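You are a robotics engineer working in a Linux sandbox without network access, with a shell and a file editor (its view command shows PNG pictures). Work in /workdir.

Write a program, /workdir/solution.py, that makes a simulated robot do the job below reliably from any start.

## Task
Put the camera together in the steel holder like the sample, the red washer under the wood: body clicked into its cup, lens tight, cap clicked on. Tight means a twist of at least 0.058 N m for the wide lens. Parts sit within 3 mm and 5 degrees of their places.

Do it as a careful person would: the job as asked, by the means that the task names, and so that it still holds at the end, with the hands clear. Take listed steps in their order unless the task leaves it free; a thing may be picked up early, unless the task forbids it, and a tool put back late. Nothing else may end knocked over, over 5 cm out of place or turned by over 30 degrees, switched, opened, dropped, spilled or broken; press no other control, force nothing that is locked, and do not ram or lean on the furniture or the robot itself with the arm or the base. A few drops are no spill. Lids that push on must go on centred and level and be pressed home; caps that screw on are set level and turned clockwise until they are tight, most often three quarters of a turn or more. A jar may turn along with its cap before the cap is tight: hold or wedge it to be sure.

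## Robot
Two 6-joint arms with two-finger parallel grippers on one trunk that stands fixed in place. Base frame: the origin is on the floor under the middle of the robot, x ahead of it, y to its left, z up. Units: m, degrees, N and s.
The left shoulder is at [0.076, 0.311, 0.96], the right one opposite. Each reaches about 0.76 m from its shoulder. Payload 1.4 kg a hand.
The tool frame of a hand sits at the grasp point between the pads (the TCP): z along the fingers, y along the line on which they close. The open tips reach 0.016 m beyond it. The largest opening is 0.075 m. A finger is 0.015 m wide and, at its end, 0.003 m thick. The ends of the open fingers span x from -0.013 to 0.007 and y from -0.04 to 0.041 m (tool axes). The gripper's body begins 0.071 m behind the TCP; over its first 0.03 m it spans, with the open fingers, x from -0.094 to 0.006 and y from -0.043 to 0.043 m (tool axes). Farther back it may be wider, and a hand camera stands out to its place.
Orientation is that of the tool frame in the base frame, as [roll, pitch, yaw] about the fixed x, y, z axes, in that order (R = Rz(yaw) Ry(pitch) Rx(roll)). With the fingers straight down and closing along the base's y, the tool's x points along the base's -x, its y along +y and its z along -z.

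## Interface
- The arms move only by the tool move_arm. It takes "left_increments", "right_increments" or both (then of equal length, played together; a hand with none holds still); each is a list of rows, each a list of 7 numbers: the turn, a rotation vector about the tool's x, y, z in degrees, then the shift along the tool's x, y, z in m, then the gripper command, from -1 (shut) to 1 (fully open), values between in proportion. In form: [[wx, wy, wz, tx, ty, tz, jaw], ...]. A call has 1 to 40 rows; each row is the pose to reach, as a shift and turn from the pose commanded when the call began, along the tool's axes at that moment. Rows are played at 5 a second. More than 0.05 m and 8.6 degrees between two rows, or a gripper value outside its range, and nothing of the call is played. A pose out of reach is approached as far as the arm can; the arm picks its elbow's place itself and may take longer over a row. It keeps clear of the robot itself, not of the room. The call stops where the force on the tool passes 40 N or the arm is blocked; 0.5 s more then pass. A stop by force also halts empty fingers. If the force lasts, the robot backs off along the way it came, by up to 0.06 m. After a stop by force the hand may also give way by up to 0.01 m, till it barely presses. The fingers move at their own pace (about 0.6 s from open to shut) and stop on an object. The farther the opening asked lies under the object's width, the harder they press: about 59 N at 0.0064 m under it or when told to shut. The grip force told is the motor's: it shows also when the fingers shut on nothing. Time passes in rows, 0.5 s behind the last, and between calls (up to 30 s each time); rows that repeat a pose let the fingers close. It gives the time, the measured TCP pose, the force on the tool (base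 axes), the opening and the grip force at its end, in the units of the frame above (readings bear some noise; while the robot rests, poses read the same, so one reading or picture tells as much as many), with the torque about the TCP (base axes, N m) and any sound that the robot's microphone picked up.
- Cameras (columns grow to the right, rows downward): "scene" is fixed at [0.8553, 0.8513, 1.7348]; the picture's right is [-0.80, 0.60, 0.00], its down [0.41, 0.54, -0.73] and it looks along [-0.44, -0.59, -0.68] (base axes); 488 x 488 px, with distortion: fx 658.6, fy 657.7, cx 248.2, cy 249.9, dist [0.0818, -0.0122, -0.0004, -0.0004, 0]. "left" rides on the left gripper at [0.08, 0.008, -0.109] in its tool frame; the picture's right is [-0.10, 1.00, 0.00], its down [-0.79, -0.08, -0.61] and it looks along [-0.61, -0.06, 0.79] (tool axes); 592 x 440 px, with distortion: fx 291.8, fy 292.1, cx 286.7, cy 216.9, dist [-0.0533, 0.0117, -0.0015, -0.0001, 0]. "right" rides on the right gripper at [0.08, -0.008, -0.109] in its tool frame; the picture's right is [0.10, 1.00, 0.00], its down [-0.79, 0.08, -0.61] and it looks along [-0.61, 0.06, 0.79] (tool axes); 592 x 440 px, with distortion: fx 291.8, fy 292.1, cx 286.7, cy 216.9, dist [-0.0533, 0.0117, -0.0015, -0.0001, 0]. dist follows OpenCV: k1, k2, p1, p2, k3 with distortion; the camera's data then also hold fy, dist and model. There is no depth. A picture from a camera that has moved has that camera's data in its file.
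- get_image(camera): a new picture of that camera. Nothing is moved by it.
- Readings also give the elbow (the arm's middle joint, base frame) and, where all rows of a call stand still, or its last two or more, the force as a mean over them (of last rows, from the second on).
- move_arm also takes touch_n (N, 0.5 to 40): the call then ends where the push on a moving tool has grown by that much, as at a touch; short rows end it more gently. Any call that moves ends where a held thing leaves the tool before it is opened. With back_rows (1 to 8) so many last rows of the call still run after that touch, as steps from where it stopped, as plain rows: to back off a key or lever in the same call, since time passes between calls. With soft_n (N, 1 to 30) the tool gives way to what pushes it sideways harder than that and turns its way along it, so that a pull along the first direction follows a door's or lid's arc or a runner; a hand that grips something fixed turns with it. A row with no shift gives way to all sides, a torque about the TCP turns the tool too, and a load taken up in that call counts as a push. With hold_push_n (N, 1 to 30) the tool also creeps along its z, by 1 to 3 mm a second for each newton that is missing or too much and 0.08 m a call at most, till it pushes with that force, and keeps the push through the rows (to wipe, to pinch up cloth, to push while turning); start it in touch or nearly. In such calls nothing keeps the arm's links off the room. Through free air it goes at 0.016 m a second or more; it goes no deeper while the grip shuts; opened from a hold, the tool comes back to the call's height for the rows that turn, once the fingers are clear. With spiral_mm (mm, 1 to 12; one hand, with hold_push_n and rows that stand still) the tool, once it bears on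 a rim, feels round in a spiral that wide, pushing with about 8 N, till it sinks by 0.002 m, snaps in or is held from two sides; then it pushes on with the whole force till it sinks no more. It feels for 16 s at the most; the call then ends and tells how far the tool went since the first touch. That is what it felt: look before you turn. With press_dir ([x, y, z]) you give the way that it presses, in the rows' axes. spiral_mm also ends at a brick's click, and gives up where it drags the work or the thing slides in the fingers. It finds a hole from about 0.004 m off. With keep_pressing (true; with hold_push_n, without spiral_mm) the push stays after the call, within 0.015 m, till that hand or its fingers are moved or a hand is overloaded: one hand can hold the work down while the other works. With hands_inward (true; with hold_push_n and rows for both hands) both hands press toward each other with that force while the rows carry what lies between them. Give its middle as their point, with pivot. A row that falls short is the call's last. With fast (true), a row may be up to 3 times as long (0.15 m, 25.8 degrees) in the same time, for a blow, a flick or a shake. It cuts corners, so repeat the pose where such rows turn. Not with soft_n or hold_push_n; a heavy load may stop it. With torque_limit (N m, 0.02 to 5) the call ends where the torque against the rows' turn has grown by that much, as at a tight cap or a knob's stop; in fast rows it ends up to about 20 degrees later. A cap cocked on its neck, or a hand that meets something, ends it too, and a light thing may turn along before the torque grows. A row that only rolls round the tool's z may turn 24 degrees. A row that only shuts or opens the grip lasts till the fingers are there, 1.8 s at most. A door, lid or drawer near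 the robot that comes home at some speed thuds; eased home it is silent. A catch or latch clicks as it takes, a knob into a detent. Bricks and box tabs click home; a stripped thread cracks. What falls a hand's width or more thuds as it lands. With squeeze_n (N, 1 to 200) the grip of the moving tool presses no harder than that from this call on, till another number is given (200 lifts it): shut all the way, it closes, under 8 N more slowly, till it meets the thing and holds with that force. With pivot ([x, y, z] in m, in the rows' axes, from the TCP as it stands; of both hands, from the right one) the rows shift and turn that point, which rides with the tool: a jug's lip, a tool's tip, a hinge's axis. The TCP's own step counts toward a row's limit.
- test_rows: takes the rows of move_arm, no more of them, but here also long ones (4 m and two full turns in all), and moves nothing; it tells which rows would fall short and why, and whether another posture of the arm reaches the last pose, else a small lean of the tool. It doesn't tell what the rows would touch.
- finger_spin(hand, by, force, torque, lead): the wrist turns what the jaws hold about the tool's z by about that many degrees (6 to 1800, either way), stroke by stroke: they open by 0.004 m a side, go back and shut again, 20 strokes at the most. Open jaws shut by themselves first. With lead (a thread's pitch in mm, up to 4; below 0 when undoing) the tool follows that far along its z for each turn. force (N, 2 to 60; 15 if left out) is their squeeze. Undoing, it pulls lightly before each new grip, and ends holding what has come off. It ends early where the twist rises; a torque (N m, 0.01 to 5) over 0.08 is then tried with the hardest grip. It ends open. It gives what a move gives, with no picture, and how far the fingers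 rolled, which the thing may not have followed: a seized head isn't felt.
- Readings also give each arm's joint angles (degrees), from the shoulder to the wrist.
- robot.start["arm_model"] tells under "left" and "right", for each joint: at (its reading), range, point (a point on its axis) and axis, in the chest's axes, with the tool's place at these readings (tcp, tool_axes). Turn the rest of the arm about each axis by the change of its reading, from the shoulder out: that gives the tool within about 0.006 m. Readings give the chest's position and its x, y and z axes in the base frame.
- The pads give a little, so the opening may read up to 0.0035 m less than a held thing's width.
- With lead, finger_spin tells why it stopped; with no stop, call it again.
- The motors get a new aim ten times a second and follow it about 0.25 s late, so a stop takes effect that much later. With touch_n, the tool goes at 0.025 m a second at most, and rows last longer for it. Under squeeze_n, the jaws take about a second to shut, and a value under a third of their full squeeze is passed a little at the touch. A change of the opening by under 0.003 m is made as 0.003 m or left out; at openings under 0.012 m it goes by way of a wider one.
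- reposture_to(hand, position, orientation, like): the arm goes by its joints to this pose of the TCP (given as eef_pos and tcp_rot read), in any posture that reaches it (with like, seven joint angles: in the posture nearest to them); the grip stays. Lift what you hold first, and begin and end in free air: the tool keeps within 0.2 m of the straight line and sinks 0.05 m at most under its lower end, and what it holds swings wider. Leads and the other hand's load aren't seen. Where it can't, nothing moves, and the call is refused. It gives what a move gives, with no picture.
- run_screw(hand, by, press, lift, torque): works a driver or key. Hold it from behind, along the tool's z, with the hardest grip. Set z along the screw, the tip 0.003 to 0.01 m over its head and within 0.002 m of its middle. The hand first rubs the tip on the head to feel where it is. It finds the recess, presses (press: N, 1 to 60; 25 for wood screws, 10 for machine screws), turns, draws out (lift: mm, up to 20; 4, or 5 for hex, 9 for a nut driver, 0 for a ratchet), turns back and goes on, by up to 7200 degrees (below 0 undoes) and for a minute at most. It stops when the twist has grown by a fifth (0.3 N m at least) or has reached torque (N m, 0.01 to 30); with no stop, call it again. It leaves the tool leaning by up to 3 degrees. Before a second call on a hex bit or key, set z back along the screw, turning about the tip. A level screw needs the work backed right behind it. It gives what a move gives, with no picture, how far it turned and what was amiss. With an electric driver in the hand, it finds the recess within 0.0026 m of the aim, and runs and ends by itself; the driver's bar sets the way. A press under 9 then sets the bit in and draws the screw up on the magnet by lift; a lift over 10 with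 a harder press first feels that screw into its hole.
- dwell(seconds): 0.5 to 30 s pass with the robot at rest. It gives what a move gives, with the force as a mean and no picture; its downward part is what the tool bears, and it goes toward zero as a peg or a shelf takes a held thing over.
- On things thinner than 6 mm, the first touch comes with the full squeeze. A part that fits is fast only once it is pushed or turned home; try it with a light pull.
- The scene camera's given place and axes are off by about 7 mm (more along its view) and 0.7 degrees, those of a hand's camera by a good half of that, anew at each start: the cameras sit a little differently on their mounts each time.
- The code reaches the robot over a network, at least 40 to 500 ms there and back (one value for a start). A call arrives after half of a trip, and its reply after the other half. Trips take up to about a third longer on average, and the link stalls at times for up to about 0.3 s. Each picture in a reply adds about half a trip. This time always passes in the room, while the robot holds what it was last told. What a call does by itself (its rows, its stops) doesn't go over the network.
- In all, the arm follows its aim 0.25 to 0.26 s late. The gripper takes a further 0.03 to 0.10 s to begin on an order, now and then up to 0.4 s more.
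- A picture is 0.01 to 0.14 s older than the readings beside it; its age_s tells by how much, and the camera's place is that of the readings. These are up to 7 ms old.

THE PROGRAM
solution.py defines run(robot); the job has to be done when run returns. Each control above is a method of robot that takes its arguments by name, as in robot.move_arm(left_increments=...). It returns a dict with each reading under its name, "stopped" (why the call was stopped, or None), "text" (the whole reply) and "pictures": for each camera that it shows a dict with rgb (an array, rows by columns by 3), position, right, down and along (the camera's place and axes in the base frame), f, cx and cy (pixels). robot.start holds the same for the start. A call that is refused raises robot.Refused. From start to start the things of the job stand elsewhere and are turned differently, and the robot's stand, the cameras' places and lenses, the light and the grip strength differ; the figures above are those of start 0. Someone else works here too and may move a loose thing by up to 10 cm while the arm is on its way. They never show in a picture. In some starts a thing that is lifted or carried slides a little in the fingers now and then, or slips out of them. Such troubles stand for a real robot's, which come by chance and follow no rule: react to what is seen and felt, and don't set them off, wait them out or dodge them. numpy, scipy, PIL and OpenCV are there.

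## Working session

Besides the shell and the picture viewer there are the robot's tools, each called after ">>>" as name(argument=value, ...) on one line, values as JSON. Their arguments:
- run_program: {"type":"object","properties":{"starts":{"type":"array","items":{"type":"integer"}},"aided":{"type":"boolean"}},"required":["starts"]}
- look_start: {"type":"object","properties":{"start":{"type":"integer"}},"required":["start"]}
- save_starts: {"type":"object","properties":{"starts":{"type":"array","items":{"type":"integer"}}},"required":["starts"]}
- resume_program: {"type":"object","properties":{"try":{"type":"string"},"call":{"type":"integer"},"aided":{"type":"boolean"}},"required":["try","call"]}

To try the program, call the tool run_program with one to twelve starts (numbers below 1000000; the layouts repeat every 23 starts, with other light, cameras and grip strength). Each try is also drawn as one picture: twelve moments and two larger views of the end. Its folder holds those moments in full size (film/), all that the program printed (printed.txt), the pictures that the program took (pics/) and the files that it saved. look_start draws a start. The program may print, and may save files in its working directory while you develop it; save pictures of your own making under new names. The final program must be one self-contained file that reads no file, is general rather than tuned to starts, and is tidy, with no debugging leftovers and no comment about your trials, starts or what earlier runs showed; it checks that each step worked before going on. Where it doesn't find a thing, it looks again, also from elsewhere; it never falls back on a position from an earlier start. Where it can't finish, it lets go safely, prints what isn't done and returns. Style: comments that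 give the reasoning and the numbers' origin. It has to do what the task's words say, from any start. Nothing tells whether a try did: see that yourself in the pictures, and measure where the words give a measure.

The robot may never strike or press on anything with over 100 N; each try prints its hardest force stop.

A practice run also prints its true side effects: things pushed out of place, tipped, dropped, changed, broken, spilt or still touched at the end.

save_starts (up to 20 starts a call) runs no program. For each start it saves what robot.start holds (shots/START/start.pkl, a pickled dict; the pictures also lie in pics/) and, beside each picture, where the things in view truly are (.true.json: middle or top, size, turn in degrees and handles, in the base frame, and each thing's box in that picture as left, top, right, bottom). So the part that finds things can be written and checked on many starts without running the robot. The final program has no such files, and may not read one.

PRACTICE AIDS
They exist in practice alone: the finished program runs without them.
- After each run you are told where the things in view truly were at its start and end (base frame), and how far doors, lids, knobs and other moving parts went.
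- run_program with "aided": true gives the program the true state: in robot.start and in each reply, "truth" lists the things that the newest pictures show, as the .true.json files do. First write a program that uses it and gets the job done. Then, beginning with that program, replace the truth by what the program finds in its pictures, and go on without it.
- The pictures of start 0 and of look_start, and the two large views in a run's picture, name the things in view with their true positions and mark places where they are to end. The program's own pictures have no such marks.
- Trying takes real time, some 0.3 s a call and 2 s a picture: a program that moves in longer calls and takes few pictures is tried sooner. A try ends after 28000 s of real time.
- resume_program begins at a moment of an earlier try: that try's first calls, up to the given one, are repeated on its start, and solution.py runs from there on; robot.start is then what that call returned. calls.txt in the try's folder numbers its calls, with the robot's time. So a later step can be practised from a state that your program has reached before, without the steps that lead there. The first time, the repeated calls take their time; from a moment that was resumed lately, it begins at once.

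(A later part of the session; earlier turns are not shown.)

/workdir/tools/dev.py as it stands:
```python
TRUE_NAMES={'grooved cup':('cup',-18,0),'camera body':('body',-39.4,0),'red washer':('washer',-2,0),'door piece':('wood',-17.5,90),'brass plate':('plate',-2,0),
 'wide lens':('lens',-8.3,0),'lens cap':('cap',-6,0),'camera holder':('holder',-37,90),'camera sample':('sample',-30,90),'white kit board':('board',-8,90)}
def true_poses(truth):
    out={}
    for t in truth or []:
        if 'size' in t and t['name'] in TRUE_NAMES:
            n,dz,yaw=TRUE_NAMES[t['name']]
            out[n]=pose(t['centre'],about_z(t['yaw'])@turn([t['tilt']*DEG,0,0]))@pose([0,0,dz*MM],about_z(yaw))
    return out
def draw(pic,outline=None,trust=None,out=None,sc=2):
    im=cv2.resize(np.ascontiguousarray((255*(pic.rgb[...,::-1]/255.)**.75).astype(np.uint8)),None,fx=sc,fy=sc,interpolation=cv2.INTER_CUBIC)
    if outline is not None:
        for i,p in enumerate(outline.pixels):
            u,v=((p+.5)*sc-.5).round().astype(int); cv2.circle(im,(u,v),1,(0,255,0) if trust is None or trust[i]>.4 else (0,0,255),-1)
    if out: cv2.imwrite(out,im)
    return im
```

```bash
cd /workdir; cat src/f_plan.py src/g_hand.py
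```

```text
# ---------------------------------------------------------------- where the hand can be

def hand_balls():
    """The hand as balls in tool axes (mm): x, y, z, radius, and the share of the opening by which y grows."""
    balls = []
    for z, thickness, far in [(15.3, 3, -4.5), (10, 3.3, -10), (2.5, 5, -16.5), (-8, 7, -25), (-19, 10, -35),
                              (-30, 14.5, -45), (-42, 19.5, -55), (-53, 26, -61), (-64, 26, -61)]:
        for x in np.linspace(5.8, far, int((6 - far) / 14) + 2):
            balls += [(x, side * y, z, 0, side / 2) for side in (-1, 1) for y in (0, thickness)]
    fingers = len(balls)
    # The gripper's body with its corners, its motor, the wrist, and the camera on its stalk.
    balls += [(x, y, -86, 16, 0) for x in (-79, -56, -33, -10) for y in (-30, -10, 10, 30)]
    balls += [(x, y, -71, 0, 0) for x in (-94, 6) for y in (-45, -15, 15, 45)]
    balls += [(-44, 0, -125, 32, 0), (-44, 0, -166, 42, 0), (20, 0, -127, 12, 0), (50, 0, -118, 12, 0)]
    balls += [(80, y, -109, 19, 0) for y in (-8, 8)]
    balls = np.array(balls, float)
    return balls[:, :3] * MM, balls[:, 3] * MM, balls[:, 4], fingers


HAND_POINTS, HAND_RADII, HAND_SPREAD, FINGER_BALLS = hand_balls()
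# Desk things that I don't model stand beyond the board's far edge and ends: the hand keeps 45 mm over the table there.
BEYOND_BOARD = [Solid("table", -8, 37, hx=150, hy=600, at=(290, 0)), Solid("table", -8, 80, hx=100, hy=600, at=(350, 0)),
                Solid("table", -8, 37, hx=300, hy=100, at=(150, 490)), Solid("table", -8, 37, hx=300, hy=100, at=(150, -490))]


def hand_points(tools, openings):
    local = HAND_POINTS + np.multiply.outer(np.broadcast_to(openings, len(tools)), np.outer(HAND_SPREAD, [0, 1, 0]))
    return local @ tools[:, :3, :3].transpose(0, 2, 1) + tools[:, None, :3, 3]


def gaps(scene, points, radii, most=20 * MM):
    """Gap from each ball (points[pose, ball]) to the nearest solid, up to most."""
    flat, radii = points.reshape(-1, 3), np.broadcast_to(radii, points.shape[:2]).ravel()
    out = np.full(len(flat), most)
    for _, solid, frame in scene:
        corners = carry(frame, solid.corners)
        near = np.flatnonzero(flat[:, 2] - radii < corners[:, 2].max() + most)
        reach = (radii[near] + most)[:, None]
        near = near[((flat[near] > corners.min(0) - reach) & (flat[near] < corners.max(0) + reach)).all(1)]
        out[near] = np.minimum(out[near], solid.distance(carry(inverse(frame), flat[near])) - radii[near])
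    return out.reshape(points.shape[:2])


def obstacles(world, without=()):
    board = world.pose("board")
    table = Solid("table", -50, -8, hx=900, hy=900)
    return world.scene(without) + [("table", solid, board @ solid.frame) for solid in BEYOND_BOARD + [table]]


def arm_boxes(world, side):
    """Rough boxes round a hand with its wrist, and round its camera, for the other hand to keep clear of."""
    boxes = [Solid("dark", -230, 16, hx=52, hy=60, at=(-44, 0)), Solid("dark", -135, -85, hx=50, hy=28, at=(50, 0))]
    return [(side, solid, world.pose(side) @ solid.frame) for solid in boxes]


def hand_gaps(scene, tools, openings, most=20 * MM):
    """The least gap round the hand at each pose. Fingertips may come close to what a part lies on."""
    points = hand_points(tools, openings)
    floor = [entry for entry in scene if entry[1].paint in ("white", "table")]
    bonus = np.where(np.arange(len(HAND_RADII)) < FINGER_BALLS, 5 * MM, 0)
    return np.minimum(gaps([entry for entry in scene if entry[1].paint not in ("white", "table")], points, HAND_RADII, most),
                      gaps(floor, points, HAND_RADII - bonus, most)).min(1)


def way_back(tools):
    """The direction in which open fingers leave a part: up and a little back, within the pads' planes."""
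    closing = tools[..., :3, 1]
    return unit(UP - closing * closing[..., 2:] - 0.4 * tools[..., :3, 2])


# ---------------------------------------------------------------- grips
# The middle of the pad's end (tool axes). Whatever the lean, the finger's lowest corner is about 7 mm under it.
PAD_END = np.array([0.5, 0, 10]) * MM
PAD_MIDDLE = np.array([-2, 0, 7]) * MM
ROUND = pose(np.zeros(3), spins(2, np.arange(0, 360, 7.5)))
HALF_TURN = pose(np.zeros(3), spins(2, [0, 180]))
SYMMETRY = {name: HALF_TURN if name in ("body", "wood") else ROUND for name in SEATS}


def list_grips(name):
    """The ways to hold a part: the tool's pose on it, the width between the pads and a cost for a poorer hold."""
    grips = []

    def add(point, axes, width, cost, pad=PAD_END):
        grips.append((pose(np.array(point) * MM - axes @ pad, axes), width * MM, cost))

    if name == "body":
        # Round the barrel or, less firmly, the thread.
        for height, width, cost in [(46, 22, 0), (54, 22, 0.1), (70, 16.4, 0.6)]:
            for towards, lean in itertools.product(range(-180, 0, 10), [*range(55, 145, 5), *range(-140, -50, 10)]):
                add((0, 0, height), leaning(towards, lean), width, cost, PAD_MIDDLE)
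    elif name == "wood":
        # Across its width anywhere along it, or across its thickness well beside the hole.
        for angle in range(0, 360, 10):
            for along in (-40, -20, 0, 20, 40):
                add((0, along, 20), leaning(-90, angle), 50, (along / 50) ** 2, PAD_MIDDLE)
            for along, flip in itertools.product((-38, 38), (-90, 90)):
                add((0, along, 17.5), spins(2, angle) @ spins(0, flip), 35, 0.5, PAD_MIDDLE)
    else:
        # Rings are best taken with the fingertips 3 mm past them, which a ring lying flat doesn't allow.
        heights = {"cup": [(27, 0), (32, 0.3), (12, 1.5)], "washer": [(4, 0), (7.3, 1)], "plate": [(4.5, 0), (7.3, 1)],
                   "lens": [(9, 0)], "cap": [(9, 0)]}[name]
        for (height, cost), lean in itertools.product(heights, range(-180, 180, 5) if name == "cup" else range(-30, 65, 5)):
            add((0, 0, height), leaning(0, lean), 2 * SHAPES[name][0].r / MM, cost)
    tools, widths, costs = map(np.array, zip(*grips))
    own = [(name, solid, solid.frame) for solid in SHAPES[name]]
    free = gaps(own, hand_points(tools, widths)[:, FINGER_BALLS:], HAND_RADII[FINGER_BALLS:]).min(1) > 12 * MM
    return SimpleNamespace(tools=tools[free], widths=widths[free], costs=costs[free])


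GRIPS = {name: list_grips(name) for name in SEATS}
# How much wider than the part the fingers stand when they come and when they leave.
COMING, LEAVING = 14 * MM, 7 * MM
# The narrow places on a part's way down, as the height of its origin and the play it has there (mm): the uprights'
# tops, the pocket's rim, the cup's mouth, the thread's end, the barrel's shoulder, the pins' tips, the lens's top.
GATES = {"cup": [(53, 0.85), (24.3, 0.6)], "body": [(53, 6), (47.5, 1), (29.7, 0.85)], "washer": [(104, 3.5), (87.5, 0.7)],
         "wood": [(104, 4), (87.5, 1.2), (74, 1.4)], "plate": [(104, 0.8)], "lens": [(104, 0.7)], "cap": [(113, 0.8)]}
TOPS = {name: gates[0][0] for name, gates in GATES.items()}
# How far above its seat a part is let go (mm). Fingers can't follow the plate down to the wood.
RELEASES = {"cup": 5, "body": 5, "washer": 9, "wood": 1, "plate": 6, "lens": 3, "cap": 3}


def some(grips, chosen):
    return SimpleNamespace(tools=grips.tools[chosen], widths=grips.widths[chosen], costs=grips.costs[chosen])


def grip_costs(world, side, name, where, grips, rise, spare, scene=None):
    """For some grips, the cost of having the hand on a part that lies at where, with the tool's pose for each.
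    The arm must also reach the pose raised by rise and the pose drawn back. Without a scene only reach counts."""
    tools = where @ SYMMETRY[name][:, None] @ grips.tools
    widths = np.broadcast_to(grips.widths, tools.shape[:2])
    # The fingers point no higher than level, the hand is over the table top, and the camera is ahead of
    # the robot's own bench, which ends at x = 0.17.
    lowest = (tools[..., 2, :3] @ HAND_POINTS[FINGER_BALLS:].T - HAND_RADII[FINGER_BALLS:]).min(-1) + tools[..., 2, 3]
    fine = (tools[..., 2, 2] < 0.15) & (lowest > TABLE_HEIGHT) & (tools[..., 0, :3] @ HAND_POINTS[-1] + tools[..., 0, 3] > 0.22)
    back = way_back(tools)
    room = leeway(world.postures(side, np.stack([shifted(tools[fine], by) for by in (0, 0.04 * back[fine], rise * UP)]))).min(0)
    cost = np.full(fine.shape, np.inf)
    cost[fine] = np.where(room > 2, (8 / np.maximum(room, 2)) ** 2, np.inf)
    fine = np.isfinite(cost)
    if scene is not None and fine.any():
        tried = [(tools[fine], widths[fine])] + [(shifted(tools[fine], far * back[fine]), widths[fine] + spare)
                                                 for far in (0, 0.012, 0.025, 0.04)]
        gap = np.min([hand_gaps(scene, *each) for each in tried], 0)
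        cost[fine] += np.where(gap > 1 * MM, (4 * MM / np.maximum(gap, 1 * MM)) ** 2, np.inf)
    best, columns = cost.argmin(0), np.arange(len(grips.widths))
    return cost[best, columns], tools[best, columns]


def free_places(world, name, scene):
    """Poses on the board where a part could be put down, at least 15 mm from all else and from the board's edge."""
    board, hull = world.pose("board"), HULLS[name]
    rests = resting_poses(name)
    spots = [(x, y, 0) for x in np.arange(-0.09, 0.1, 0.03) for y in np.arange(-0.26, 0.27, 0.04)]
    places = np.array([shifted(where, spot) for where, _ in rests for spot in spots])
    costs = np.repeat([cost for _, cost in rests], len(spots))
    points = hull @ places[:, :3, :3].transpose(0, 2, 1) + places[:, None, :3, 3]
    others = [entry for entry in scene if entry[1].paint not in ("white", "table")]
    gap = gaps(others, carry(board, points), 0, 40 * MM).min(1)
    free = (np.abs(points[..., :2]) < [0.115, 0.29]).all((1, 2)) & (gap > 15 * MM)
    return board @ places[free], costs[free] + (15 * MM / gap[free]) ** 2


def plan_move(world, name, held_by=None, width=0):
    """How to take a part, unless a hand holds it already, and where to bring it: into the holder if one grip
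    serves at both ends, else to a place on the board from where a second grip, of either hand, does.
    None if there is no such way."""
    scene, here = obstacles(world, [name]), world.pose(name)
    goal = shifted(world.pose("holder") @ seat(name), RELEASES[name] * MM * UP)
    rise = (TOPS[name] + 8 - SEATS[name] - RELEASES[name]) * MM
    if held_by:
        grips = SimpleNamespace(tools=inverse(world.state[name])[None], widths=np.array([width]), costs=np.zeros(1))
        takes = {held_by: (np.zeros(1), world.pose(held_by)[None])}
    else:
        grips = GRIPS[name]
        takes = {side: grip_costs(world, side, name, here, grips, 0.025, COMING, scene) for side in SIDES}

    def move(side, chosen, costs, tools, final):
        costs = costs + takes[side][0][chosen] + grips.costs[chosen]
        k = chosen[costs.argmin()]
        return SimpleNamespace(cost=costs.min(), side=side, grip=grips.tools[k], width=grips.widths[k], final=final,
                               take=takes[side][1][k], put=tools[costs.argmin()])

    def fitting(side, among):
        # Reach and room count double in the holder, where the fine work is done.
        costs, tools = grip_costs(world, side, name, goal, among, rise, LEAVING, scene)
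        return 2 * costs, tools

    def cheapest(costs):
        return np.argsort(costs)[:min(40, np.isfinite(costs).sum())]

    best = min((move(side, np.arange(len(grips.costs)), *fitting(side, grips), True) for side in takes), key=lambda m: m.cost)
    # Putting down and taking up again is a risk of its own.
    detour = 15 if held_by else 6
    if best.cost < detour + 2:
        return best
    first, second = {side: cheapest(takes[side][0] + grips.costs) for side in takes}, {}
    for side in SIDES:
        costs = fitting(side, GRIPS[name])[0] + GRIPS[name].costs
        second[side] = some(GRIPS[name], cheapest(costs)), costs[cheapest(costs)]

    def by_way_of(place, cost, among):
        onward = [(grip_costs(world, side, name, place, later, 0.025, COMING, among)[0] + costs).min()
                  for side, (later, costs) in second.items() if len(costs)]
        # A part in the hand has to be put down somewhere, even if no way on is known from there.
        cost += detour + min(onward + [100 if held_by else np.inf]) + 3 * np.linalg.norm(place[:2, 3] - here[:2, 3])
        moves = []
        for side, chosen in first.items():
            if len(chosen) and np.isfinite(cost):
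                costs, tools = grip_costs(world, side, name, place, some(grips, chosen), 0.025, LEAVING, among)
                moves.append(move(side, chosen, cost + costs, tools, False))
        return min(moves, key=lambda m: m.cost, default=SimpleNamespace(cost=np.inf))

    places, costs = free_places(world, name, scene)
    bounds = np.array([by_way_of(place, cost, None).cost for place, cost in zip(places, costs)])
    for tried, i in enumerate(np.argsort(bounds)[:300]):
        if bounds[i] >= best.cost or (tried > 40 and not best.final):
            break
        best = min(best, by_way_of(places[i], costs[i], scene), key=lambda m: m.cost)
    return best if np.isfinite(best.cost) else None


def view_pose(world, side, target, distance, slope, aside=0, others=()):
    """A reachable, free pose from which the camera sees target beside the fingers, about slope degrees from
    straight above and aside degrees round from the arm's own direction. None if there is none."""
    mount = world.state[side + " camera"]
    ray = mount[:3, :3] @ unit([0, -0.33, 1])
    towards, lean, stretch = (a.ravel() for a in np.meshgrid(np.arange(-70, 71, 10), np.arange(-10, 61, 5), [1, 1.15, 1.3, 1.5]))
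    axes = leaning(heading(target - world.arms[side].base) + towards, lean)
    tools = pose(target - axes @ mount[:3, 3] - (axes @ ray) * (stretch * distance)[:, None], axes)
    room, gap = leeway(world.postures(side, tools)), hand_gaps(obstacles(world), tools, OPEN, 30 * MM)
    gap = np.minimum(gap, hand_gaps(others, tools, OPEN, 50 * MM) - 20 * MM)
    cost = (((lean + 19 - slope) / 15) ** 2 + ((towards - aside) / 25) ** 2 + 6 * (stretch - 1)
            + (8 / np.maximum(room, 1)) ** 2 + (15 * MM / np.maximum(gap, 1 * MM)) ** 2)
    cost[(room < 3) | (gap < 12 * MM) | ((tools @ mount)[:, 0, 3] < 0.2)] = np.inf
    return tools[cost.argmin()] if np.isfinite(cost.min()) else None


def plan_strokes(world, name):
    """The holder is too far away for a hand to point straight down on it, so the lens is turned by swinging the
    leaning hand round it. Gives the side and the tool's poses in the holder for the widest clockwise swing."""
    holder, scene = world.pose("holder"), obstacles(world, [name, "lens", "plate"])
    best = SimpleNamespace(worth=-np.inf)
    for side, lean in itertools.product(SIDES, range(20, 75, 5)):
        axes = leaning(np.arange(120, -121, -5), lean)
        tools = pose(carry(seat("lens"), [0, 0, 9 * MM]) - axes @ PAD_END, axes)
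        fine = leeway(world.postures(side, holder @ tools)) > 5
        if fine.any():
            fine[fine] = hand_gaps(scene, holder @ tools[fine], 0.04) > 4 * MM
            run = max(np.split(np.arange(len(fine)), np.flatnonzero(~fine)), key=len)[1:]
            # Beyond 90 degrees a wider swing only brings the wrist nearer to its limits.
            run = run[max(len(run) - 19, 0) // 2:][:19]
            worth = len(run) - 0.1 * lean
            if worth > best.worth:
                best = SimpleNamespace(worth=worth, side=side, tools=tools[run])
    return best


# ---------------------------------------------------------------- moving a hand among the things

class Lost(Exception):
    """A step didn't work out; the part has to be found and taken anew."""


class Hand:
    """An arm that moves by true poses, looks with its camera and knows what it holds."""

    # Metres a row (five rows a second): through free air, near things, and where parts meet.
    BRISK, SLOW, CREEP = 30 * MM, 10 * MM, 3 * MM
    # Scatter of a small correction, by joint (degrees).
    SCATTER = np.array([0.1, 0.12, 0.12, 0.15, 0.18, 0.12])

    def __init__(self, world, side):
        self.world, self.side, self.arm = world, side, world.arms[side]
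        self.rest = np.array([35.0 * SIDES[side], 5, 98, 77, 0, 0])
        self.held, self.held_width, self.parked = None, 0, False

    def pose(self):
        return self.world.pose(self.side)

    def move(self, way, pace, free=True, **options):
        """Follows postures. When the base joint reverses, its motor has to cross the play first."""
        way = np.array(way, float).reshape(-1, 6)
        swing = way[-1, 0] - self.arm.joints[0]
        if abs(swing) > 0.04:
            way[:, 0] += self.world.state[self.side][13] * (np.sign(swing) * self.arm.PLAY - self.arm.lag)
        self.parked = False
        stopped = self.arm.follow(way, pace, **options)
        if stopped:
            raise Lost(stopped)
        if free:
            self.arm.learn_band()

    def line(self, goal, pace, **options):
        start = self.pose()
        twist = twist_between(start, goal)
        tools = np.array([twisted(start, share * twist) for share in np.linspace(0, 1, 9)[1:]])
        self.move(self.world.postures(self.side, tools), pace, **options)

    def shift(self, by, pace, **options):
        self.line(shifted(self.pose(), by), pace, **options)

    def travel(self, goal):
        """Goes to a posture on the lowest arc that keeps 15 mm from everything, less only near its two ends.
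        Lifting by the shoulder alone is always in reach, and a part that slips out doesn't fall far."""
        start, share = self.arm.joints, np.linspace(0, 1, 50)
        scene, best = obstacles(self.world, [self.held]), None
        for lift in (0, 2, 4, 6, 9, 12, 16, 21, 27):
            across = np.clip((share - 0.1) / 0.8, 0, 1) if lift else share
            way = start + np.outer(across, goal - start)
            way[:, 1] -= lift * np.sin(np.clip(np.minimum(share, 1 - share) / 0.25, 0, 1) * np.pi / 2)
            tools = np.array([self.world.tool(self.side, joints) for joints in way])
            gap = hand_gaps(scene, tools, self.arm.width)
            if self.held:
                hull = carry(self.world.state[self.held], HULLS[self.held])
                gap = np.minimum(gap, gaps(scene, hull @ tools[:, :3, :3].transpose(0, 2, 1) + tools[:, None, :3, 3], 0).min(1))
            from_ends = [gap[end] + 0.25 * np.linalg.norm(tools[:, :3, 3] - tools[end, :3, 3], axis=1) for end in (0, -1)]
            lack = (np.minimum(np.minimum(*from_ends), 15 * MM) - gap).max()
            if best is None or lack < best[0]:
                best = lack, way
            if lack < 1 * MM:
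                break
        self.move(best[1][1:], self.BRISK)

    def go(self, tool):
        self.travel(self.world.postures(self.side, tool))

    def park(self):
        if not self.parked:
            self.travel(self.rest)
            self.parked = True

    def arc(self, point):
        """How a point that rides with the tool moves for one degree of the shoulder."""
        return about_point(joint_rates(self.arm.base, self.arm.joints), point - self.arm.read[:3, 3])[:3, 1]

    def dip(self, point, depth):
        """Lowers a point by the shoulder alone: one joint's scatter lies along its arc and so can't spoil the aim."""
        self.move(self.arm.joints - np.eye(6)[1] * depth / self.arc(point)[2], self.CREEP, free=False)

    def settle(self, goal, point, tolerance, tries=6, along=UP):
        """Corrects the pose until a point that rides with the tool is within tolerance of where goal puts it.
        The distance along the way it is to go next, and angles (1 degree as 0.25 mm), count less.
        Every joint that stirs adds scatter, so few are used."""
        weights = np.diag(np.r_[1, 1, 0.25, np.full(3, 0.25 * MM / DEG)])
        weights[:2, 2] = -along[:2] / along[2]
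        for left in range(tries, -1, -1):
            lever = point - goal[:3, 3]
            error = weights @ about_point(twist_between(self.pose(), goal)[:, None], lever)[:, 0]
            if np.linalg.norm(error) < tolerance or not left:
                return np.linalg.norm(error)
            rates = weights @ about_point(joint_rates(self.arm.base, self.arm.joints), lever)
            scatter = (self.SCATTER * np.linalg.norm(rates, axis=0)) ** 2
            choices = []
            for used in list(itertools.product((0, 1), repeat=6))[1:]:
                step = np.linalg.solve((rates * used).T @ (rates * used) + (0.1 * MM) ** 2 * np.eye(6), (rates * used).T @ error)
                choices.append((np.sum((error - rates @ step) ** 2) + 0.5 * scatter @ used, step))
            self.move(self.arm.joints + min(choices, key=lambda c: c[0])[1], self.CREEP)

    def fingers(self, opening, **options):
        self.arm.set_fingers(min(opening, OPEN), **options)

    def holds(self):
        """Whether the fingers still press on the part they took."""
        return self.held is not None and abs(self.arm.width - self.held_width) < 4 * MM and self.arm.squeeze > 2

    def draw_back(self):
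        self.shift(0.04 * way_back(self.pose()), self.SLOW, free=False)
        self.resync()

    def resync(self):
        if self.arm.adrift:
            self.arm.jump(self.arm.joints + self.arm.band.mean(0))

    def look(self):
        """A picture, with the camera's pose corrected by the things whose places are well known."""
        world = self.world
        picture = world.picture(self.side)
        if not self.held and self.arm.width > 0.036:
            world.fit(picture, [self.side], 0.45)
        world.fit(picture, ["board", *FIXTURES, *world.built()])
        world.hide_grippers(picture)
        return picture
```

```bash
cd /workdir; cat src/h_job.py src/z_main.py
```

```text
# ---------------------------------------------------------------- the job

# Squeeze (N) on each part, and its weight (N), which the soft arm has to be led against.
SQUEEZES = {"cup": 25, "body": 50, "washer": 18, "wood": 50, "plate": 20, "lens": 20, "cap": 12}
WEIGHTS = {"cup": 0.2, "body": 0.4, "washer": 0, "wood": 1.0, "plate": 0.2, "lens": 0.15, "cap": 0}
# How far over its seat (mm) a part rests until it is clicked or screwed down.
PROUD = {"body": 1.5, "lens": 2.8, "cap": 0.6}
# Places on the board (m) to look at: side, x, y. The first four cover the board and the table just before it.
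VIEWS = [("left", -0.08, 0.22), ("left", -0.07, 0.02), ("right", -0.07, -0.02), ("right", -0.08, -0.2),
         ("left", -0.12, 0.33), ("left", 0.06, 0.3), ("left", -0.14, 0.1), ("left", 0.07, 0.1),
         ("right", -0.14, -0.1), ("right", -0.12, -0.32), ("right", 0.07, -0.07), ("right", 0.04, -0.33)]
# How a held part may have slid between the pads since the last picture (mm, degrees): as a rule, and at worst.
SEATED = spread_of([0.3, 0.3, 0.4], [0.1, 0.1, 1])
CREPT, SLID = spread_of([0.7, 0.05, 0.7], [0.2, 1.5, 0.2]), spread_of([6, 0.3, 6], [2, 15, 2])


class Stuck(Exception):
    """The job can't be carried on."""


class Job:
    def __init__(self, robot):
        self.world = World(robot, {side: Arm(robot, side) for side in SIDES})
        self.hands = {side: Hand(self.world, side) for side in SIDES}
        self.hand, self.done = self.hands["left"], []

    def use(self, side):
        """The hand that works next; the other one waits out at its side."""
        self.hand = self.hands[side]
        self.other().park()
        return self.hand

    def other(self):
        return next(hand for hand in self.hands.values() if hand is not self.hand)

    def loose(self):
        return [name for name in SEATS if name not in self.world.built() and name != self.hand.held]

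    def heard_snap(self):
        return any("snap" in arm.sounds for arm in self.world.arms.values())

    def forget_sounds(self):
        for arm in self.world.arms.values():
            arm.sounds = ""

    # ------------------------------------------------------------ looking

    def survey(self):
        world = self.world
        for hand in self.hands.values():
            hand.arm.jump(hand.rest)
            hand.parked = True
        if not any(find_board(world, world.picture(camera)) for camera in ("scene", "scene", "left", "right")):
            raise Stuck("the kit board is nowhere to be seen")
        for i, (side, x, y) in enumerate(VIEWS):
            if i < 4 or any(name not in world.state for name in SEATS):
                self.view(side, carry(world.pose("board"), [x, y, 0]), 0.28, 30)

    def view(self, side, target, distance, slope, aside=0, least=1.15):
        """Looks at a place, if that can be done, and brings all loose parts in sight up to date."""
        tool = view_pose(self.world, side, target, distance, slope, aside)
        if tool is not None:
            hand = self.use(side)
            hand.arm.opening = OPEN
            hand.go(tool)
            review(self.world, hand.look(), self.loose(), least)

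    def locate(self, name, near):
        """Looks for a part round where it was last seen and then everywhere, the second time from other angles
        and with less asked of the match."""
        board, side = self.world.pose("board"), self.hand.side
        places = [(side, near)] + sorted(((side, carry(board, [x, y, 0])) for side, x, y in VIEWS),
                                         key=lambda view: np.linalg.norm(view[1] - near))
        for distance, slope, aside, least in [(0.26, 30, 0, 1.15), (0.2, 40, 30, 1.0), (0.3, 20, -30, 1.0)]:
            for side, target in places:
                if name in self.world.state:
                    return
                self.view(side, target, distance, slope, aside, least)
        if name not in self.world.state:
            raise Stuck(f"the {name} is nowhere to be seen")

    def sight_held(self):
        """Measures how the part sits in the fingers."""
        world, name = self.world, self.hand.held
        if not self.hand.holds():
            raise Lost(f"the {name} has slipped out")
        picture = self.hand.look()
        world.doubt(name, CREPT)
        fit, cov = judged(world, picture, name), world.cov.copy()
        world.doubt(name, SLID)
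        slid = judged(world, picture, name, 4)
        world.cov = cov
        fit = slid if slid.worth > fit.worth + 0.08 else fit
        trace("held", name, fit, slid)
        if fit.score < 0.25:
            raise Lost(f"the {name} can't be made out between the fingers")
        world.adopt(fit)
        if not self.other().parked:
            fit = judged(world, self.other().look(), name)
            if fit.score > 0.3:
                world.adopt(fit)
            trace("side", name, fit)

    def watch(self):
        """The hand that holds a part sees it from one side only, so the other hand comes to look from across."""
        world, other = self.world, self.other()
        target = carry(world.pose("holder"), 75 * MM * UP)
        sight = heading(target - world.pose(self.hand.side + " camera")[:3, 3])
        aside = wrapped(sight + 90 - heading(target - other.arm.base), 180)
        tool = view_pose(world, other.side, target, 0.22, 62, aside, arm_boxes(world, self.hand.side))
        trace("watch", sight, None if tool is None else heading(tool[:3, 2]))
        if tool is not None:
            other.arm.opening = OPEN
            other.go(tool)

    def inspect(self, name):
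        """After letting go over the holder: is the part down on its seat, perched above it, or gone?"""
        world, bearer = self.world, BEARERS[name]
        world.forget(name)
        picture = self.hand.look()
        rest = shifted(inverse(seat(bearer)) @ seat(name), PROUD.get(name, 0) * MM * UP)
        starts = [(rest, spread_of([0.7, 0.7, 1], [1, 1, 3]), 0.1)]
        starts += [(shifted(rest, above * MM * UP), spread_of([3, 3, 4], [8, 8, 6]), 0)
                   for above in np.arange(4, TOPS[name] - SEATS[name] + 5, 6)]
        best = best_of(world, picture, name, bearer, starts, whole=False)
        if best.worth < 0.6:
            trace("inspect", name, best)
            return
        off = twist_between(rest, best.where)
        trace("inspect", name, best, off)
        if np.linalg.norm(off[:3]) < 2.2 * MM and np.linalg.norm(off[3:5]) < 4 * DEG:
            # A seated part is upright, and the body fills its cup.
            off[3:5], off[:2] = 0, off[:2] * (name != "body")
            world.put(name, bearer, twisted(rest, off), SEATED, local=True)
        else:
            world.put(name, "board", world.pose(bearer) @ best.where, spread_of(1.5, 3))

    # ------------------------------------------------------------ taking and putting

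    def grip_on(self, name, move):
        """The planned grip on the part as it is now known to lie, turned as little as its symmetry allows."""
        turns = pose(np.zeros(3), spins(2, np.arange(0, 360, 1 if SYMMETRY[name] is ROUND else 180)))
        tools = self.world.pose(name) @ turns @ move.grip
        return tools[np.argmax((tools[:, :3, :3] * move.take[:3, :3]).sum((1, 2)))]

    def take(self, name, move):
        """Comes in on the part in three steps with a look at each, and stops short if it no longer lies as planned."""
        world, hand = self.world, self.use(move.side)
        hand.arm.opening = min(move.width + COMING, OPEN)
        hand.go(shifted(move.take, 0.04 * way_back(move.take)))
        for back in (0.018, 0, None):
            picture = hand.look()
            if back:
                review(world, picture, [other for other in self.loose() if other != name])
            world.doubt(name, spread_of([1.5, 1.5, 0.3], [1, 1, 2]))
            fit = judged(world, picture, name)
            trace("take", name, fit)
            if fit.worth < 0.75:
                world.forget(name)
                review(world, picture, [name])
                raise Lost(f"the {name} isn't where it was")
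            world.adopt(fit)
            if name == "cup" and cup_is_reversed(world, picture) > 0.1:
                world.put(name, "board", world.pose(name) @ pose([0, 0, SHAPES[name][0].high[2]], about_y(180)), spread_of(1, 2))
                raise Lost("the cup lies the other way round")
            grip = self.grip_on(name, move)
            off = twist_between(move.take, grip)
            if np.linalg.norm(off[:3]) > 7 * MM or np.linalg.norm(off[3:]) > 7 * DEG:
                raise Lost(f"the {name} lies otherwise than was thought")
            if back is not None:
                hand.line(shifted(grip, back * way_back(grip)), 0.6 * hand.SLOW)
        hand.settle(grip, carry(grip, PAD_END), 1.2 * MM, 3)
        lay = inverse(hand.pose()) @ world.pose(name)
        hand.fingers(0, squeeze_n=SQUEEZES[name])
        # The pads give, so the width reads up to 3.5 mm short.
        if not -4 * MM < hand.arm.width - move.width < 1.5 * MM:
            raise Lost(f"the fingers didn't close on the {name}")
        # The pads centre the part and square it up; along them it stays as it lay.
        planned, centre = inverse(move.grip), carry(move.grip, PAD_END)
        held = shifted(planned, (carry(lay, centre) - carry(planned, centre)) * [1, 0, 1])
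        world.put(name, hand.side, held, spread_of([1.5, 0.3, 1.5], [0.7, 2.5, 0.7]), local=True)
        hand.held, hand.held_width, hand.arm.load = name, hand.arm.width, WEIGHTS[name]
        hand.shift(0.025 * UP, 0.6 * hand.SLOW, free=False)
        self.sight_held()

    def let_go(self):
        hand = self.hand
        hand.fingers(hand.arm.width + LEAVING + 1 * MM)
        hand.held, hand.arm.load = None, 0
        hand.draw_back()

    def still_fits(self, name, move):
        """Raises if the part has slid so far in the fingers that the move has to be planned anew."""
        off = self.world.state[name] @ move.grip
        axis = self.world.state[name][:3, 2]
        if np.linalg.norm(carry(off, PAD_END) - PAD_END) > 5 * MM or angle_between(axis, move.grip[2, :3]) > 6:
            raise Lost(f"the {name} has slid in the fingers")

    def put_down(self, name, move):
        world, hand = self.world, self.hand
        rest = move.put @ inverse(move.grip)
        self.other().park()
        hand.go(shifted(move.put, 0.025 * UP))
        self.sight_held()
        self.still_fits(name, move)
        hand.line(shifted(rest, 5 * MM * UP) @ inverse(world.state[name]), 0.6 * hand.SLOW)
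        self.sight_held()
        hand.line(shifted(rest, -1 * MM * UP) @ inverse(world.state[name]), hand.CREEP, free=False)
        self.let_go()
        world.put(name, "board", rest, spread_of([3, 3, 0.5], [1, 1, 5]))
        review(world, hand.look(), [name])

    def over_seat(self, name, height):
        """The tool's pose that puts the held part upright on its bearer's axis, its origin at height (mm)."""
        world, bearer = self.world, BEARERS[name]
        holder = world.pose("holder")
        part, stack = inverse(holder) @ world.pose(name), inverse(holder) @ world.pose(bearer)
        yaw = heading((turn(np.cross(part[:3, 2], UP)) @ part[:3, :3])[:, 0])
        if SYMMETRY[name] is HALF_TURN:
            yaw -= wrapped(yaw - heading(seat(name)[:3, 0]), 180)
        centre = stack[:3, 3] + stack[:3, 2] * (height * MM - stack[2, 3])
        return holder @ pose(centre, about_z(yaw)) @ inverse(world.state[name])

    def height_of(self, name):
        return (inverse(self.world.pose("holder")) @ self.world.pose(name))[2, 3] / MM

    def line_up(self, name, move, gate, aside, tolerance):
        """Looks and corrects in turn until the part is 3 mm over a gate, on the shoulder's arc through it."""
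        world, hand = self.world, self.hand
        for looks in range(5):
            arc = hand.arc(world.pose(name)[:3, 3])
            goal, before = shifted(self.over_seat(name, gate), aside + 3 * MM * arc / arc[2]), hand.arm.joints
            if np.linalg.norm(twist_between(hand.pose(), goal)[:3]) > 6 * MM:
                hand.line(goal, hand.CREEP, free=False)
            hand.settle(goal, carry(goal, world.state[name][:3, 3]), tolerance, along=arc)
            if before is hand.arm.joints:
                break
            self.sight_held()
            self.still_fits(name, move)

    def pass_gate(self, name, move, gate, play):
        """Lowers the part just past a narrow place. If it catches there, the soft arm merely rests on it; it is
        lifted and lined up again, then tried 0.8 mm to each side of where the pictures put the axis."""
        world, hand = self.world, self.hand
        for aside in np.array([(0, 0), (0, 0), (1, 0), (-1, 0), (0, 1), (0, -1), (0, 0)]) * 0.8 * MM:
            self.line_up(name, move, gate, np.r_[aside, 0], np.clip(0.6 * play, 0.45, 1.5) * MM)
            for _ in range(2):
                hand.dip(world.pose(name)[:3, 3], (self.height_of(name) - gate + 3.5) * MM)
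                self.sight_held()
                self.still_fits(name, move)
                trace("gate", name, gate, self.height_of(name))
                if self.height_of(name) < gate - 1.5:
                    return
            hand.dip(world.pose(name)[:3, 3], (self.height_of(name) - gate - 3) * MM)
            self.loosen_stack()
            self.sight_held()
        raise Lost(f"the {name} won't go in")

    def put_in(self, name, move):
        hand, bottom = self.hand, SEATS[name] + RELEASES[name]
        self.loosen_stack()
        hand.go(shifted(move.put, (TOPS[name] + 8 - bottom) * MM * UP))
        self.watch()
        self.sight_held()
        self.still_fits(name, move)
        self.forget_sounds()
        for gate, play in GATES[name]:
            self.pass_gate(name, move, gate, play)
        if name == "body":
            self.click_body()
        elif self.height_of(name) > bottom + 1:
            hand.line(self.over_seat(name, bottom), hand.CREEP, free=False)
        self.let_go()
        self.loosen_stack()
        self.inspect(name)

    def loosen_stack(self):
        """The holder stands loose on the board, and each part has some play in it: a touch may have moved them.
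        Left alone, the cup stands upright within 0.6 mm of the pocket's middle."""
        world = self.world
        world.doubt("holder", spread_of([0.7, 0.7, 0], [0, 0, 0.4]))
        for name in world.built():
            world.put(name, BEARERS[name], seat(name) if name == "cup" else world.state[name], SEATED, local=True)

    # ------------------------------------------------------------ making parts fast

    def click_body(self):
        """The body is pressed while still in the grip, which guides it; its catch takes some 15 N."""
        self.hand.shift((SEATS["body"] - self.height_of("body")) * MM * UP, self.hand.CREEP, free=False)
        for force in (18, 21, 24, 27, 30):
            if not self.heard_snap():
                self.hand.arm.press(force)
                trace("press", force)
        if self.heard_snap():
            self.done.append("body")

    def press_top(self, name, forces):
        """Presses on the middle of a part's top with the shut fingertips, harder each time, until it snaps."""
        world, tip = self.world, np.array([6, 0, 15.5]) * MM
        plan = plan_strokes(world, name)
        hand, axes = self.use(plan.side), (world.pose("holder") @ plan.tools[len(plan.tools) // 2])[:3, :3]

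        def above(height):
            return pose(carry(world.pose(name), [0, 0, HULLS[name][:, 2].max() + height]) - axes @ tip, axes)

        hand.go(above(25 * MM))
        hand.fingers(0, squeeze_n=20)
        hand.look()
        hand.line(above(4 * MM), 0.6 * hand.SLOW)
        hand.look()
        hand.settle(above(4 * MM), carry(above(4 * MM), tip), 0.8 * MM)
        hand.line(above(0), hand.CREEP, free=False)
        for force in forces:
            if not self.heard_snap():
                hand.arm.press(force)
                trace("press", force)
        hand.draw_back()
        self.loosen_stack()
        hand.fingers(OPEN)
        self.inspect(name)
        if self.heard_snap() and name in world.built():
            self.done.append(name)

    def tighten_lens(self):
        """Turns the lens clockwise stroke by stroke; its 1 mm thread takes about three turns. The stop at 0.08 N m
        is well over the 0.058 N m asked for. Should it be missed, the pads slip at about 0.16 N m."""
        world, plan = self.world, plan_strokes(self.world, "lens")
        hand, gap = self.use(plan.side), 2 * SHAPES["lens"][0].r + 10 * MM

        def arc():
            return shifted(world.pose("holder") @ plan.tools, world.pose("lens")[:3, 3] - carry(world.pose("holder"), seat("lens")[:3, 3]))

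        hand.arm.opening, stops = gap, 0
        hand.go(shifted(arc()[0], 0.03 * way_back(arc()[0])))
        hand.look()
        hand.line(shifted(arc()[0], 3 * MM * UP), 0.6 * hand.SLOW)
        for _ in range(24):
            world.doubt("lens", spread_of([0.1, 0.1, 0.4], 0.1))
            self.loosen_stack()
            hand.look()
            tools = arc()
            hand.settle(tools[0], carry(tools[0], PAD_END), 0.8 * MM, 3)
            hand.fingers(0, squeeze_n=20)
            if not -4 * MM < hand.arm.width - 2 * SHAPES["lens"][0].r < 1.5 * MM:
                raise Lost("the fingers didn't close on the lens")
            # One call for the whole stroke: the growth of the torque is counted from each call's start.
            stopped = hand.arm.follow(world.postures(hand.side, tools[1:]), 0.029, torque_limit=0.08)
            hand.fingers(gap)
            if stopped and "torque" not in stopped:
                raise Lost(stopped)
            trace("stroke", self.height_of("lens"), stopped)
            # A second stop in a row shows that the first wasn't a jolt.
            stops = stops + 1 if stopped else 0
            if stops == 2:
                break
            reached = np.argmax((tools[:, :3, :3] * hand.pose()[:3, :3]).sum((1, 2)))
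            hand.move(world.postures(hand.side, tools[reached::-1]), hand.BRISK)
        hand.draw_back()
        world.doubt("lens", spread_of([0.1, 0.1, 1.5], 0.1))
        hand.look()
        trace("lens", self.height_of("lens"), stops)
        if stops == 2 and self.height_of("lens") < SEATS["lens"] + 1.6:
            self.done.append("lens")

    # ------------------------------------------------------------ one part after the other

    def advance(self, name):
        """The next step for a part, from whatever state it is in."""
        world, hand = self.world, self.hand
        if name in world.built():
            if name == "lens":
                self.tighten_lens()
            elif name in PROUD:
                self.press_top(name, (4, 7, 10, 14, 18, 22) if name == "cap" else (18, 22, 26))
            else:
                self.done.append(name)
        elif name not in world.state:
            self.locate(name, self.last_seen)
        else:
            self.last_seen = world.pose(name)[:3, 3]
            move = plan_move(world, name, hand.held and hand.side, hand.held_width)
            trace("plan", name, move)
            if move is None:
                raise Stuck(f"there is no way to take the {name} from where it lies")
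            if not hand.held:
                self.take(name, move)
                self.still_fits(name, move)
            (self.put_in if move.final else self.put_down)(name, move)

    def recover(self, name, again):
        """Gets the hand clear after a mishap. What it no longer holds has to be looked for again."""
        world, hand = self.world, self.hand
        hand.fingers(hand.arm.opening)
        if hand.holds():
            over_holder = np.linalg.norm((world.pose(name) - world.pose("holder"))[:2, 3]) < 30 * MM
            depth = (TOPS[name] - self.height_of(name)) * over_holder
            # A thin ring that has tipped on the body would jam if pulled; let go, it can only slide on down.
            if depth < 2 or not (again or name in POSTS):
                hand.shift(max(depth + 8, 0) * MM * UP, hand.CREEP, free=False)
                hand.resync()
                return
        dropped, self.last_seen = hand.held, hand.pose()[:3, 3] * [1, 1, 0] + BOARD_HEIGHT * UP
        hand.fingers(max(hand.arm.opening, max(hand.arm.width, hand.held_width if dropped else 0) + LEAVING))
        hand.held, hand.arm.load = None, 0
        if dropped:
            world.forget(name)
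        hand.draw_back()
        if dropped and np.linalg.norm(self.last_seen - world.pose("holder")[:3, 3]) < 60 * MM:
            self.loosen_stack()
            self.inspect(name)

    def install(self, name):
        self.last_seen = self.world.pose("board")[:3, 3]
        troubles = 0
        for _ in range(12):
            try:
                if troubles:
                    self.recover(name, troubles > 1)
                    troubles = 0
                self.advance(name)
            except Lost as trouble:
                print(f"{name}: {trouble}")
                troubles += 1
            if name in self.done and name in self.world.built() and not troubles:
                return
        raise Stuck(f"the {name} couldn't be fitted")


def run(robot):
    job = Job(robot)
    try:
        job.survey()
        for name in SEATS:
            job.install(name)
    except Stuck as trouble:
        print("Not done:", trouble)
    job.hand.park()
```

```bash
cd /workdir; cat tools/harness.py tools/full.py tools/build.sh tools/snap.py tools/lg.py; cat tools/t4.py
```

```text
# ================= development harness
import pickle, traceback, io
SNAP=True
np.set_printoptions(precision=1,suppress=True,linewidth=200)
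LIMIT=600
class Limit(Exception): pass
class Spy:
    def __init__(s,robot):
        s.r=robot; s.start=robot.start; s.Refused=robot.Refused; s.log=[]; s.T=true_poses(robot.start.get('truth')); s.n=0; s.job=None; s.limit=LIMIT; s.snaps=[]
    def __getattr__(s,name):
        def call(**k):
            if s.n>=s.limit: raise Limit()
            out=getattr(s.r,name)(**k); s.n+=1
            s.T.update(true_poses(out.get('truth')))
            for p in out['pictures'].values():
                s.pic=p
                if s.job and SNAP:
                    b=io.BytesIO(); _P(b).dump((s.job,s.T,s.n,None)); s.snaps.append((s.n,k.get('camera'),{a:v for a,v in p.items() if a!='rgb'},b.getvalue()))
            s.log.append((name,k,{a:b for a,b in out.items() if a!='pictures'},{h:a.command for h,a in s.job.world.arms.items()} if s.job else None))
            for l in out['text'].split('\n'):
                if 'reach' in l or 'stopped' in l or 'short' in l or 'heard' in l:
                    LOG.append('   !%d %s'%(s.n,l[:160]))
                    if 'torque grew' not in l and l!='heard: snap': print(LOG[-1][:100])
            return out
        return call
def rel(T,a,b='holder'):
    r=inverse(T[b])@T[a]
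    return '%s %s t%.0f y%.0f'%(a,' '.join('%.1f'%v for v in r[:3,3]*1e3),angle_between(r[:3,2],UP),heading(r[:3,0]))
def est(job,a,b='holder'):
    return rel({a:job.world.pose(a),b:job.world.pose(b)},a,b)
LOG=[]
def trace(kind,*a):
    r=SPY[0]; job=r.job; w=job.world
    def f(x):
        if isinstance(x,SimpleNamespace):
            d=x.__dict__
            if 'final' in d: return '%s %s c%.1f w%.0f take(h%.0f l%.0f) put(h%.0f l%.0f)'%(x.side,'final' if x.final else 'relay',x.cost,x.width*1e3,heading(x.take[:3,2]),angle_between(x.take[:3,2],-UP),heading(x.put[:3,2]),angle_between(x.put[:3,2],-UP))
            return '['+' '.join('%s%.2f'%(k[0],d[k]) for k in ('worth','score','in_sight') if k in d)+']'
        if isinstance(x,float): return '%.1f'%x
        if isinstance(x,np.ndarray) and x.shape==(6,): return str(np.r_[x[:3]*1e3,x[3:]/DEG])
        return str(x)[:60]
    t='%d %s %s'%(r.n,kind,' '.join(map(f,a)))
    n=a[0] if a and isinstance(a[0],str) else 'lens' if kind in('stroke','lens') else None
    if n in r.T and 'holder' in r.T and kind!='plan':
        t+=' T:'+rel(r.T,n)[len(n):]+(' E:'+est(job,n)[len(n):] if n in w.state else '')
    LOG.append(t)
SPY=[]
class _P(pickle.Pickler):
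    def persistent_id(s,o):
        if isinstance(o,Spy): return 'spy'
        if isinstance(o,type) and globals().get(o.__name__) is o and o.__module__==Spy.__module__: return o.__name__
class _U(pickle.Unpickler):
    def persistent_load(s,k): return s.spy if k=='spy' else globals()[k]
def save(job,r,tag):
    with open('ck_%s_%d.pkl'%(tag,r.n),'wb') as f: _P(f).dump((job,r.T,r.n,r.__dict__.get('extra')))
def restore(spy):
    import io,base64,zlib
    u=_U(io.BytesIO(zlib.decompress(base64.b64decode(CHECKPOINT)))); u.spy=spy
    job,spy.T,spy.n,spy.extra=u.load(); return job
def run(robot):
    spy=Spy(robot); SPY.append(spy); job=restore(spy) if 'CHECKPOINT' in globals() else Job(spy); spy.job=job
    try: body(job,spy)
    except Exception: traceback.print_exc(limit=-3,file=sys.stdout)
    finally: pickle.dump(spy.log,open('log.pkl','wb')); pickle.dump(spy.snaps,open('snaps.pkl','wb')); open('trace.txt','w').write('\n'.join(LOG)+'\n')
import sys
_print=print
def print(*a,**k):
    _print(*a,**k); LOG.append('## %d '%SPY[0].n+' '.join(map(str,a)))

def body(job,r):
    try:
        if 'board' not in job.world.state: job.survey(); save(job,r,'survey')
        for n in SEATS:
            if n in job.done: continue
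            job.install(n); save(job,r,n)
    except Stuck as e: print('STUCK',e)
    job.use(job.hand.side).park()
    if r.T:
        r.get_image(camera='scene')
        for n in SEATS: LOG.append('END '+rel(r.T,n))
    print('done',len(job.done),'calls',r.n)
#!/bin/bash
# build.sh            -> the final program;  build.sh body.py [checkpoint.pkl] -> development program
cd /workdir
if [ -z "$1" ]; then cat src/[a-z]_*.py > solution.py; else cat src/[a-y]_*.py tools/dev.py tools/harness.py "$1" > solution.py; fi
if [ -n "$2" ]; then python3 -c "import sys,zlib,base64; print('\nCHECKPOINT=%r'%base64.b64encode(zlib.compress(open(sys.argv[1],'rb').read())).decode())" "$2" >> solution.py; fi
python3 -m py_compile solution.py && wc -l solution.py
# load a run's snapshots: S=Snaps('026_start3'); job,T,pic=S.at(call)
exec(open('/workdir/tools/core.py').read())
exec(open('/workdir/src/h_job.py').read()) if 'Job' not in globals() else None
import io,os
class _U(pickle.Unpickler):
    def persistent_load(s,k): return None if k=='spy' else globals()[k]
class Snaps:
    def __init__(s,run):
        s.d='/workdir/runs/'+run; s.S=pickle.load(open(s.d+'/snaps.pkl','rb'))
        f=sorted((x for x in os.listdir(s.d+'/pics') if x.endswith('.png')),key=lambda x:int(x.split('_')[0]))
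        s.files=f[len(f)-len(s.S):]; s.calls=[x[0] for x in s.S]
    def at(s,n):
        i=s.calls.index(n); _,cam,data,b=s.S[i]
        assert cam in s.files[i],(cam,s.files[i])
        job,T,_,_=_U(io.BytesIO(b)).load()
        data=dict(data,rgb=cv2.imread(s.d+'/pics/'+s.files[i])[...,::-1])
        return job,T,cam,data
    def look(s,n):
        job,T,cam,data=s.at(n); w=job.world
        w.robot=SimpleNamespace(get_image=lambda camera:{'pictures':{camera:data}})
        pic=job.hands[cam].look() if cam!='scene' else w.picture('scene')
        return job,T,pic
def rel(T,a,b='holder'):
    r=inverse(T[b])@T[a]
    return '%s %s t%.1f y%.0f'%(a,' '.join('%.1f'%v for v in r[:3,3]*1e3),angle_between(r[:3,2],UP),heading(r[:3,0]))
def est(job,a,b='holder'): return rel({a:job.world.pose(a),b:job.world.pose(b)},a,b)
def show(job,pic,names,fit=None,box=None,sc=2):
    w=job.world
    o=fit.outline if fit is not None and hasattr(fit,'outline') else w.outline(pic,names)
    im=draw(pic,o,fit.trust if fit is not None and hasattr(fit,'trust') else None,sc=sc)
    m=cv2.resize(pic.hidden,None,fx=sc,fy=sc,interpolation=cv2.INTER_NEAREST); im[cv2.morphologyEx(m,cv2.MORPH_GRADIENT,np.ones((2,2),np.uint8))>0]=(255,255,0)
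    if box is None:
        c=o.pixels.mean(0); box=np.r_[c-[140,100],c+[140,100]]
    x0,y0,x1,y1=(np.array(box)*sc).astype(int); im=np.pad(im,((400,400),(400,400),(0,0)))[y0+400:y0+400+int(round((box[3]-box[1])*sc)),x0+400:x0+400+int(round((box[2]-box[0])*sc))]
    return np.ascontiguousarray(im[::-1,::-1])
def sheet(ims,cols,out='/workdir/view/a.png'):
    ims=list(ims)+[np.zeros_like(ims[0])]*(-len(ims)%cols)
    cv2.imwrite(out,np.vstack([np.hstack(ims[i:i+cols]) for i in range(0,len(ims),cols)]))
# lg.py run from to : compact list of calls
import pickle,sys,numpy as np
L=pickle.load(open('/workdir/runs/%s/log.pkl'%sys.argv[1],'rb'))
n0=0
import os,re
t=open('/workdir/runs/%s/trace.txt'%sys.argv[1]).read()
if len(sys.argv)>4: n0=int(sys.argv[4])
for i,(n,k,o,c) in enumerate(L):
    i+=1+n0
    if not int(sys.argv[2])<=i<=int(sys.argv[3]): continue
    if n=='get_image': print(i,'pic',k['camera']); continue
    s=k.get('hand') or ('left' if 'left_increments' in k else 'right')
    rows=k.get(s+'_increments',[])
    print(i,n[:4],s[0],len(rows),'jaw%.2f'%rows[-1][6] if rows else '',{a:b for a,b in k.items() if a in('squeeze_n','torque_limit')} or '','w%.1f'%(o[s+'_width']*1e3),'g%.0f'%o[s+'_gripper_force'],np.round(np.array(o[s+'_eef_pos'])*1e3,1),o[s+'_joint angles'],(o['stopped'] or '')[:60])
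exec(open('tools/core.py').read())
class R: pass
def load(s):
    st=pickle.load(open(f'shots/{s}/start.pkl','rb')); T={}
    for f in glob.glob(f'shots/{s}/pics/*.true.json'):
        d=json.load(open(f)); T.update(true_poses(d if isinstance(d,list) else d.get('things',d)))
    if 'board' not in T:
        k='holder' if 'holder' in T else 'sample'
        T['board']=shifted(T[k],[-FIXTURES[k][0]*MM,-FIXTURES[k][1]*MM,0])
    for n,a in FIXTURES.items(): T.setdefault(n,shifted(T['board'],[a[0]*MM,a[1]*MM,0]))
    for n,a in POSTS.items(): T.setdefault(n,shifted(T['board'],[a[0]*MM,a[1]*MM,.007]))
    return st,T
def descr(T): 
    z=T[:3,2]; return 'h%+4.0f l%3.0f'%(heading(z),angle_between(z,-UP))
if __name__=='__main__':
  for s in map(int,sys.argv[1:]):
    st,T=load(s); r=R(); r.start=st
    arms={a:Arm(r,a) for a in SIDES}; w=World(r,arms)
    for n in T: w.put(n,None,T[n],spread_of(1,1))
    print('==',s,T['holder'][:2,3])
    for n in SEATS:
        if n not in T: print('  no',n); w.put(n,'holder',seat(n),spread_of(1,1),True); continue
        o='  %-6s'%n; t=time.time()
        for hop in range(3):
            m=plan_move(w,n)
            if m is None: o+=' NONE'; break
            o+=' | %s c%.1f w%.0f z%.0f take %s put %s'%(m.side[0],m.cost,m.width*1e3,carry(m.grip,PAD_END)[2]*1e3,descr(m.take),descr(m.put))
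            if m.final: break
            w.put(n,None,m.put@inverse(m.grip),spread_of(1,1))
        if m is None or hop or m.cost>4 or '-v' in sys.argv[0]: print(o,'%.1fs'%(time.time()-t))
        w.put(n,'holder',seat(n),spread_of(1,1),True)
```

```bash
cd /workdir; cat /tmp/body.py; cat tools/band.py; cat tools/core.py; cat runs/027_start13/printed.txt | head -40; ls runs | tail -12
```

```text
SNAP=False
def body(job,r):
    job.hands['left'].arm.jump(job.hands['left'].rest)
    a=job.hands['right'].arm; q=np.array([10,40,40,55,11,21.]); a.jump(q)
    def test(tag,j,amp,rows,hold=0,n=10):
        out=[]
        for i in range(n):
            g=q.copy(); g[j]+=amp*(-1)**i
            c=solve_joints(a.base,a.command)
            a.send(chain(a.base,np.vstack([np.linspace(c,g,rows+1)[1:]]+[g[None]]*hold))[0]); out.append(a.joints-g)
        out=np.array(out); LOG.append(tag); 
        for k in (0,1,2,3): LOG.append('  J%d '%(k+1)+' '.join('%5.2f'%v for v in out[:,k]))
    test('zero',5,0,8,n=6); test('J6 2',5,2,8); test('J6 .1',5,.1,8); test('J2 .5',1,.5,8); test('J6 2 one row',5,2,1); test('J6 2 hold',5,2,4,12);test('J6 2 long',5,2,30); test('zero',5,0,8,n=6)
exec(open('/workdir/tools/core.py').read())
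def samples(run):
    L=pickle.load(open('/workdir/runs/%s/log.pkl'%run,'rb')); arms={}; out=[]
    for i,(n,k,o,c) in enumerate(L):
        if n=='get_image': continue
        if not arms: arms={s:Arm(SimpleNamespace(start=o),s) for s in SIDES}
        if n!='move_arm':
            for a in arms.values(): a.take(o)
            continue
        s='left' if 'left_increments' in k else 'right'; a=arms[s]; q0=a.joints.copy(); a.take(o)
        rows=np.array(k[s+'_increments'])
        if o['stopped'] or len(rows)<7 or 'reach' in o['text'] or 'torque_limit' in k: continue
        cmd=solve_joints(a.base,c[s]@pose(rows[:,3:6],Rotation.from_rotvec(rows[:,:3]*DEG).as_matrix()))
        out.append(SimpleNamespace(i=i+1,s=s,q0=q0,q1=a.joints.copy(),cmd=cmd,t=o['time_s'],c0=solve_joints(a.base,c[s])))
    return out
# offline access to the program's modules
import glob,pickle,json,time,sys
exec(compile(''.join(open(f).read() for f in sorted(glob.glob('/workdir/src/[a-y]_*.py'))),'src','exec'))
exec(open('/workdir/tools/dev.py').read())
np.set_printoptions(precision=2,suppress=True,linewidth=200)
019_start3
020_start3
021_start3
022_start3
023_start3
024_start3
025_start13
026_start13
026_start2
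026_start3
026_start8
027_start13
```

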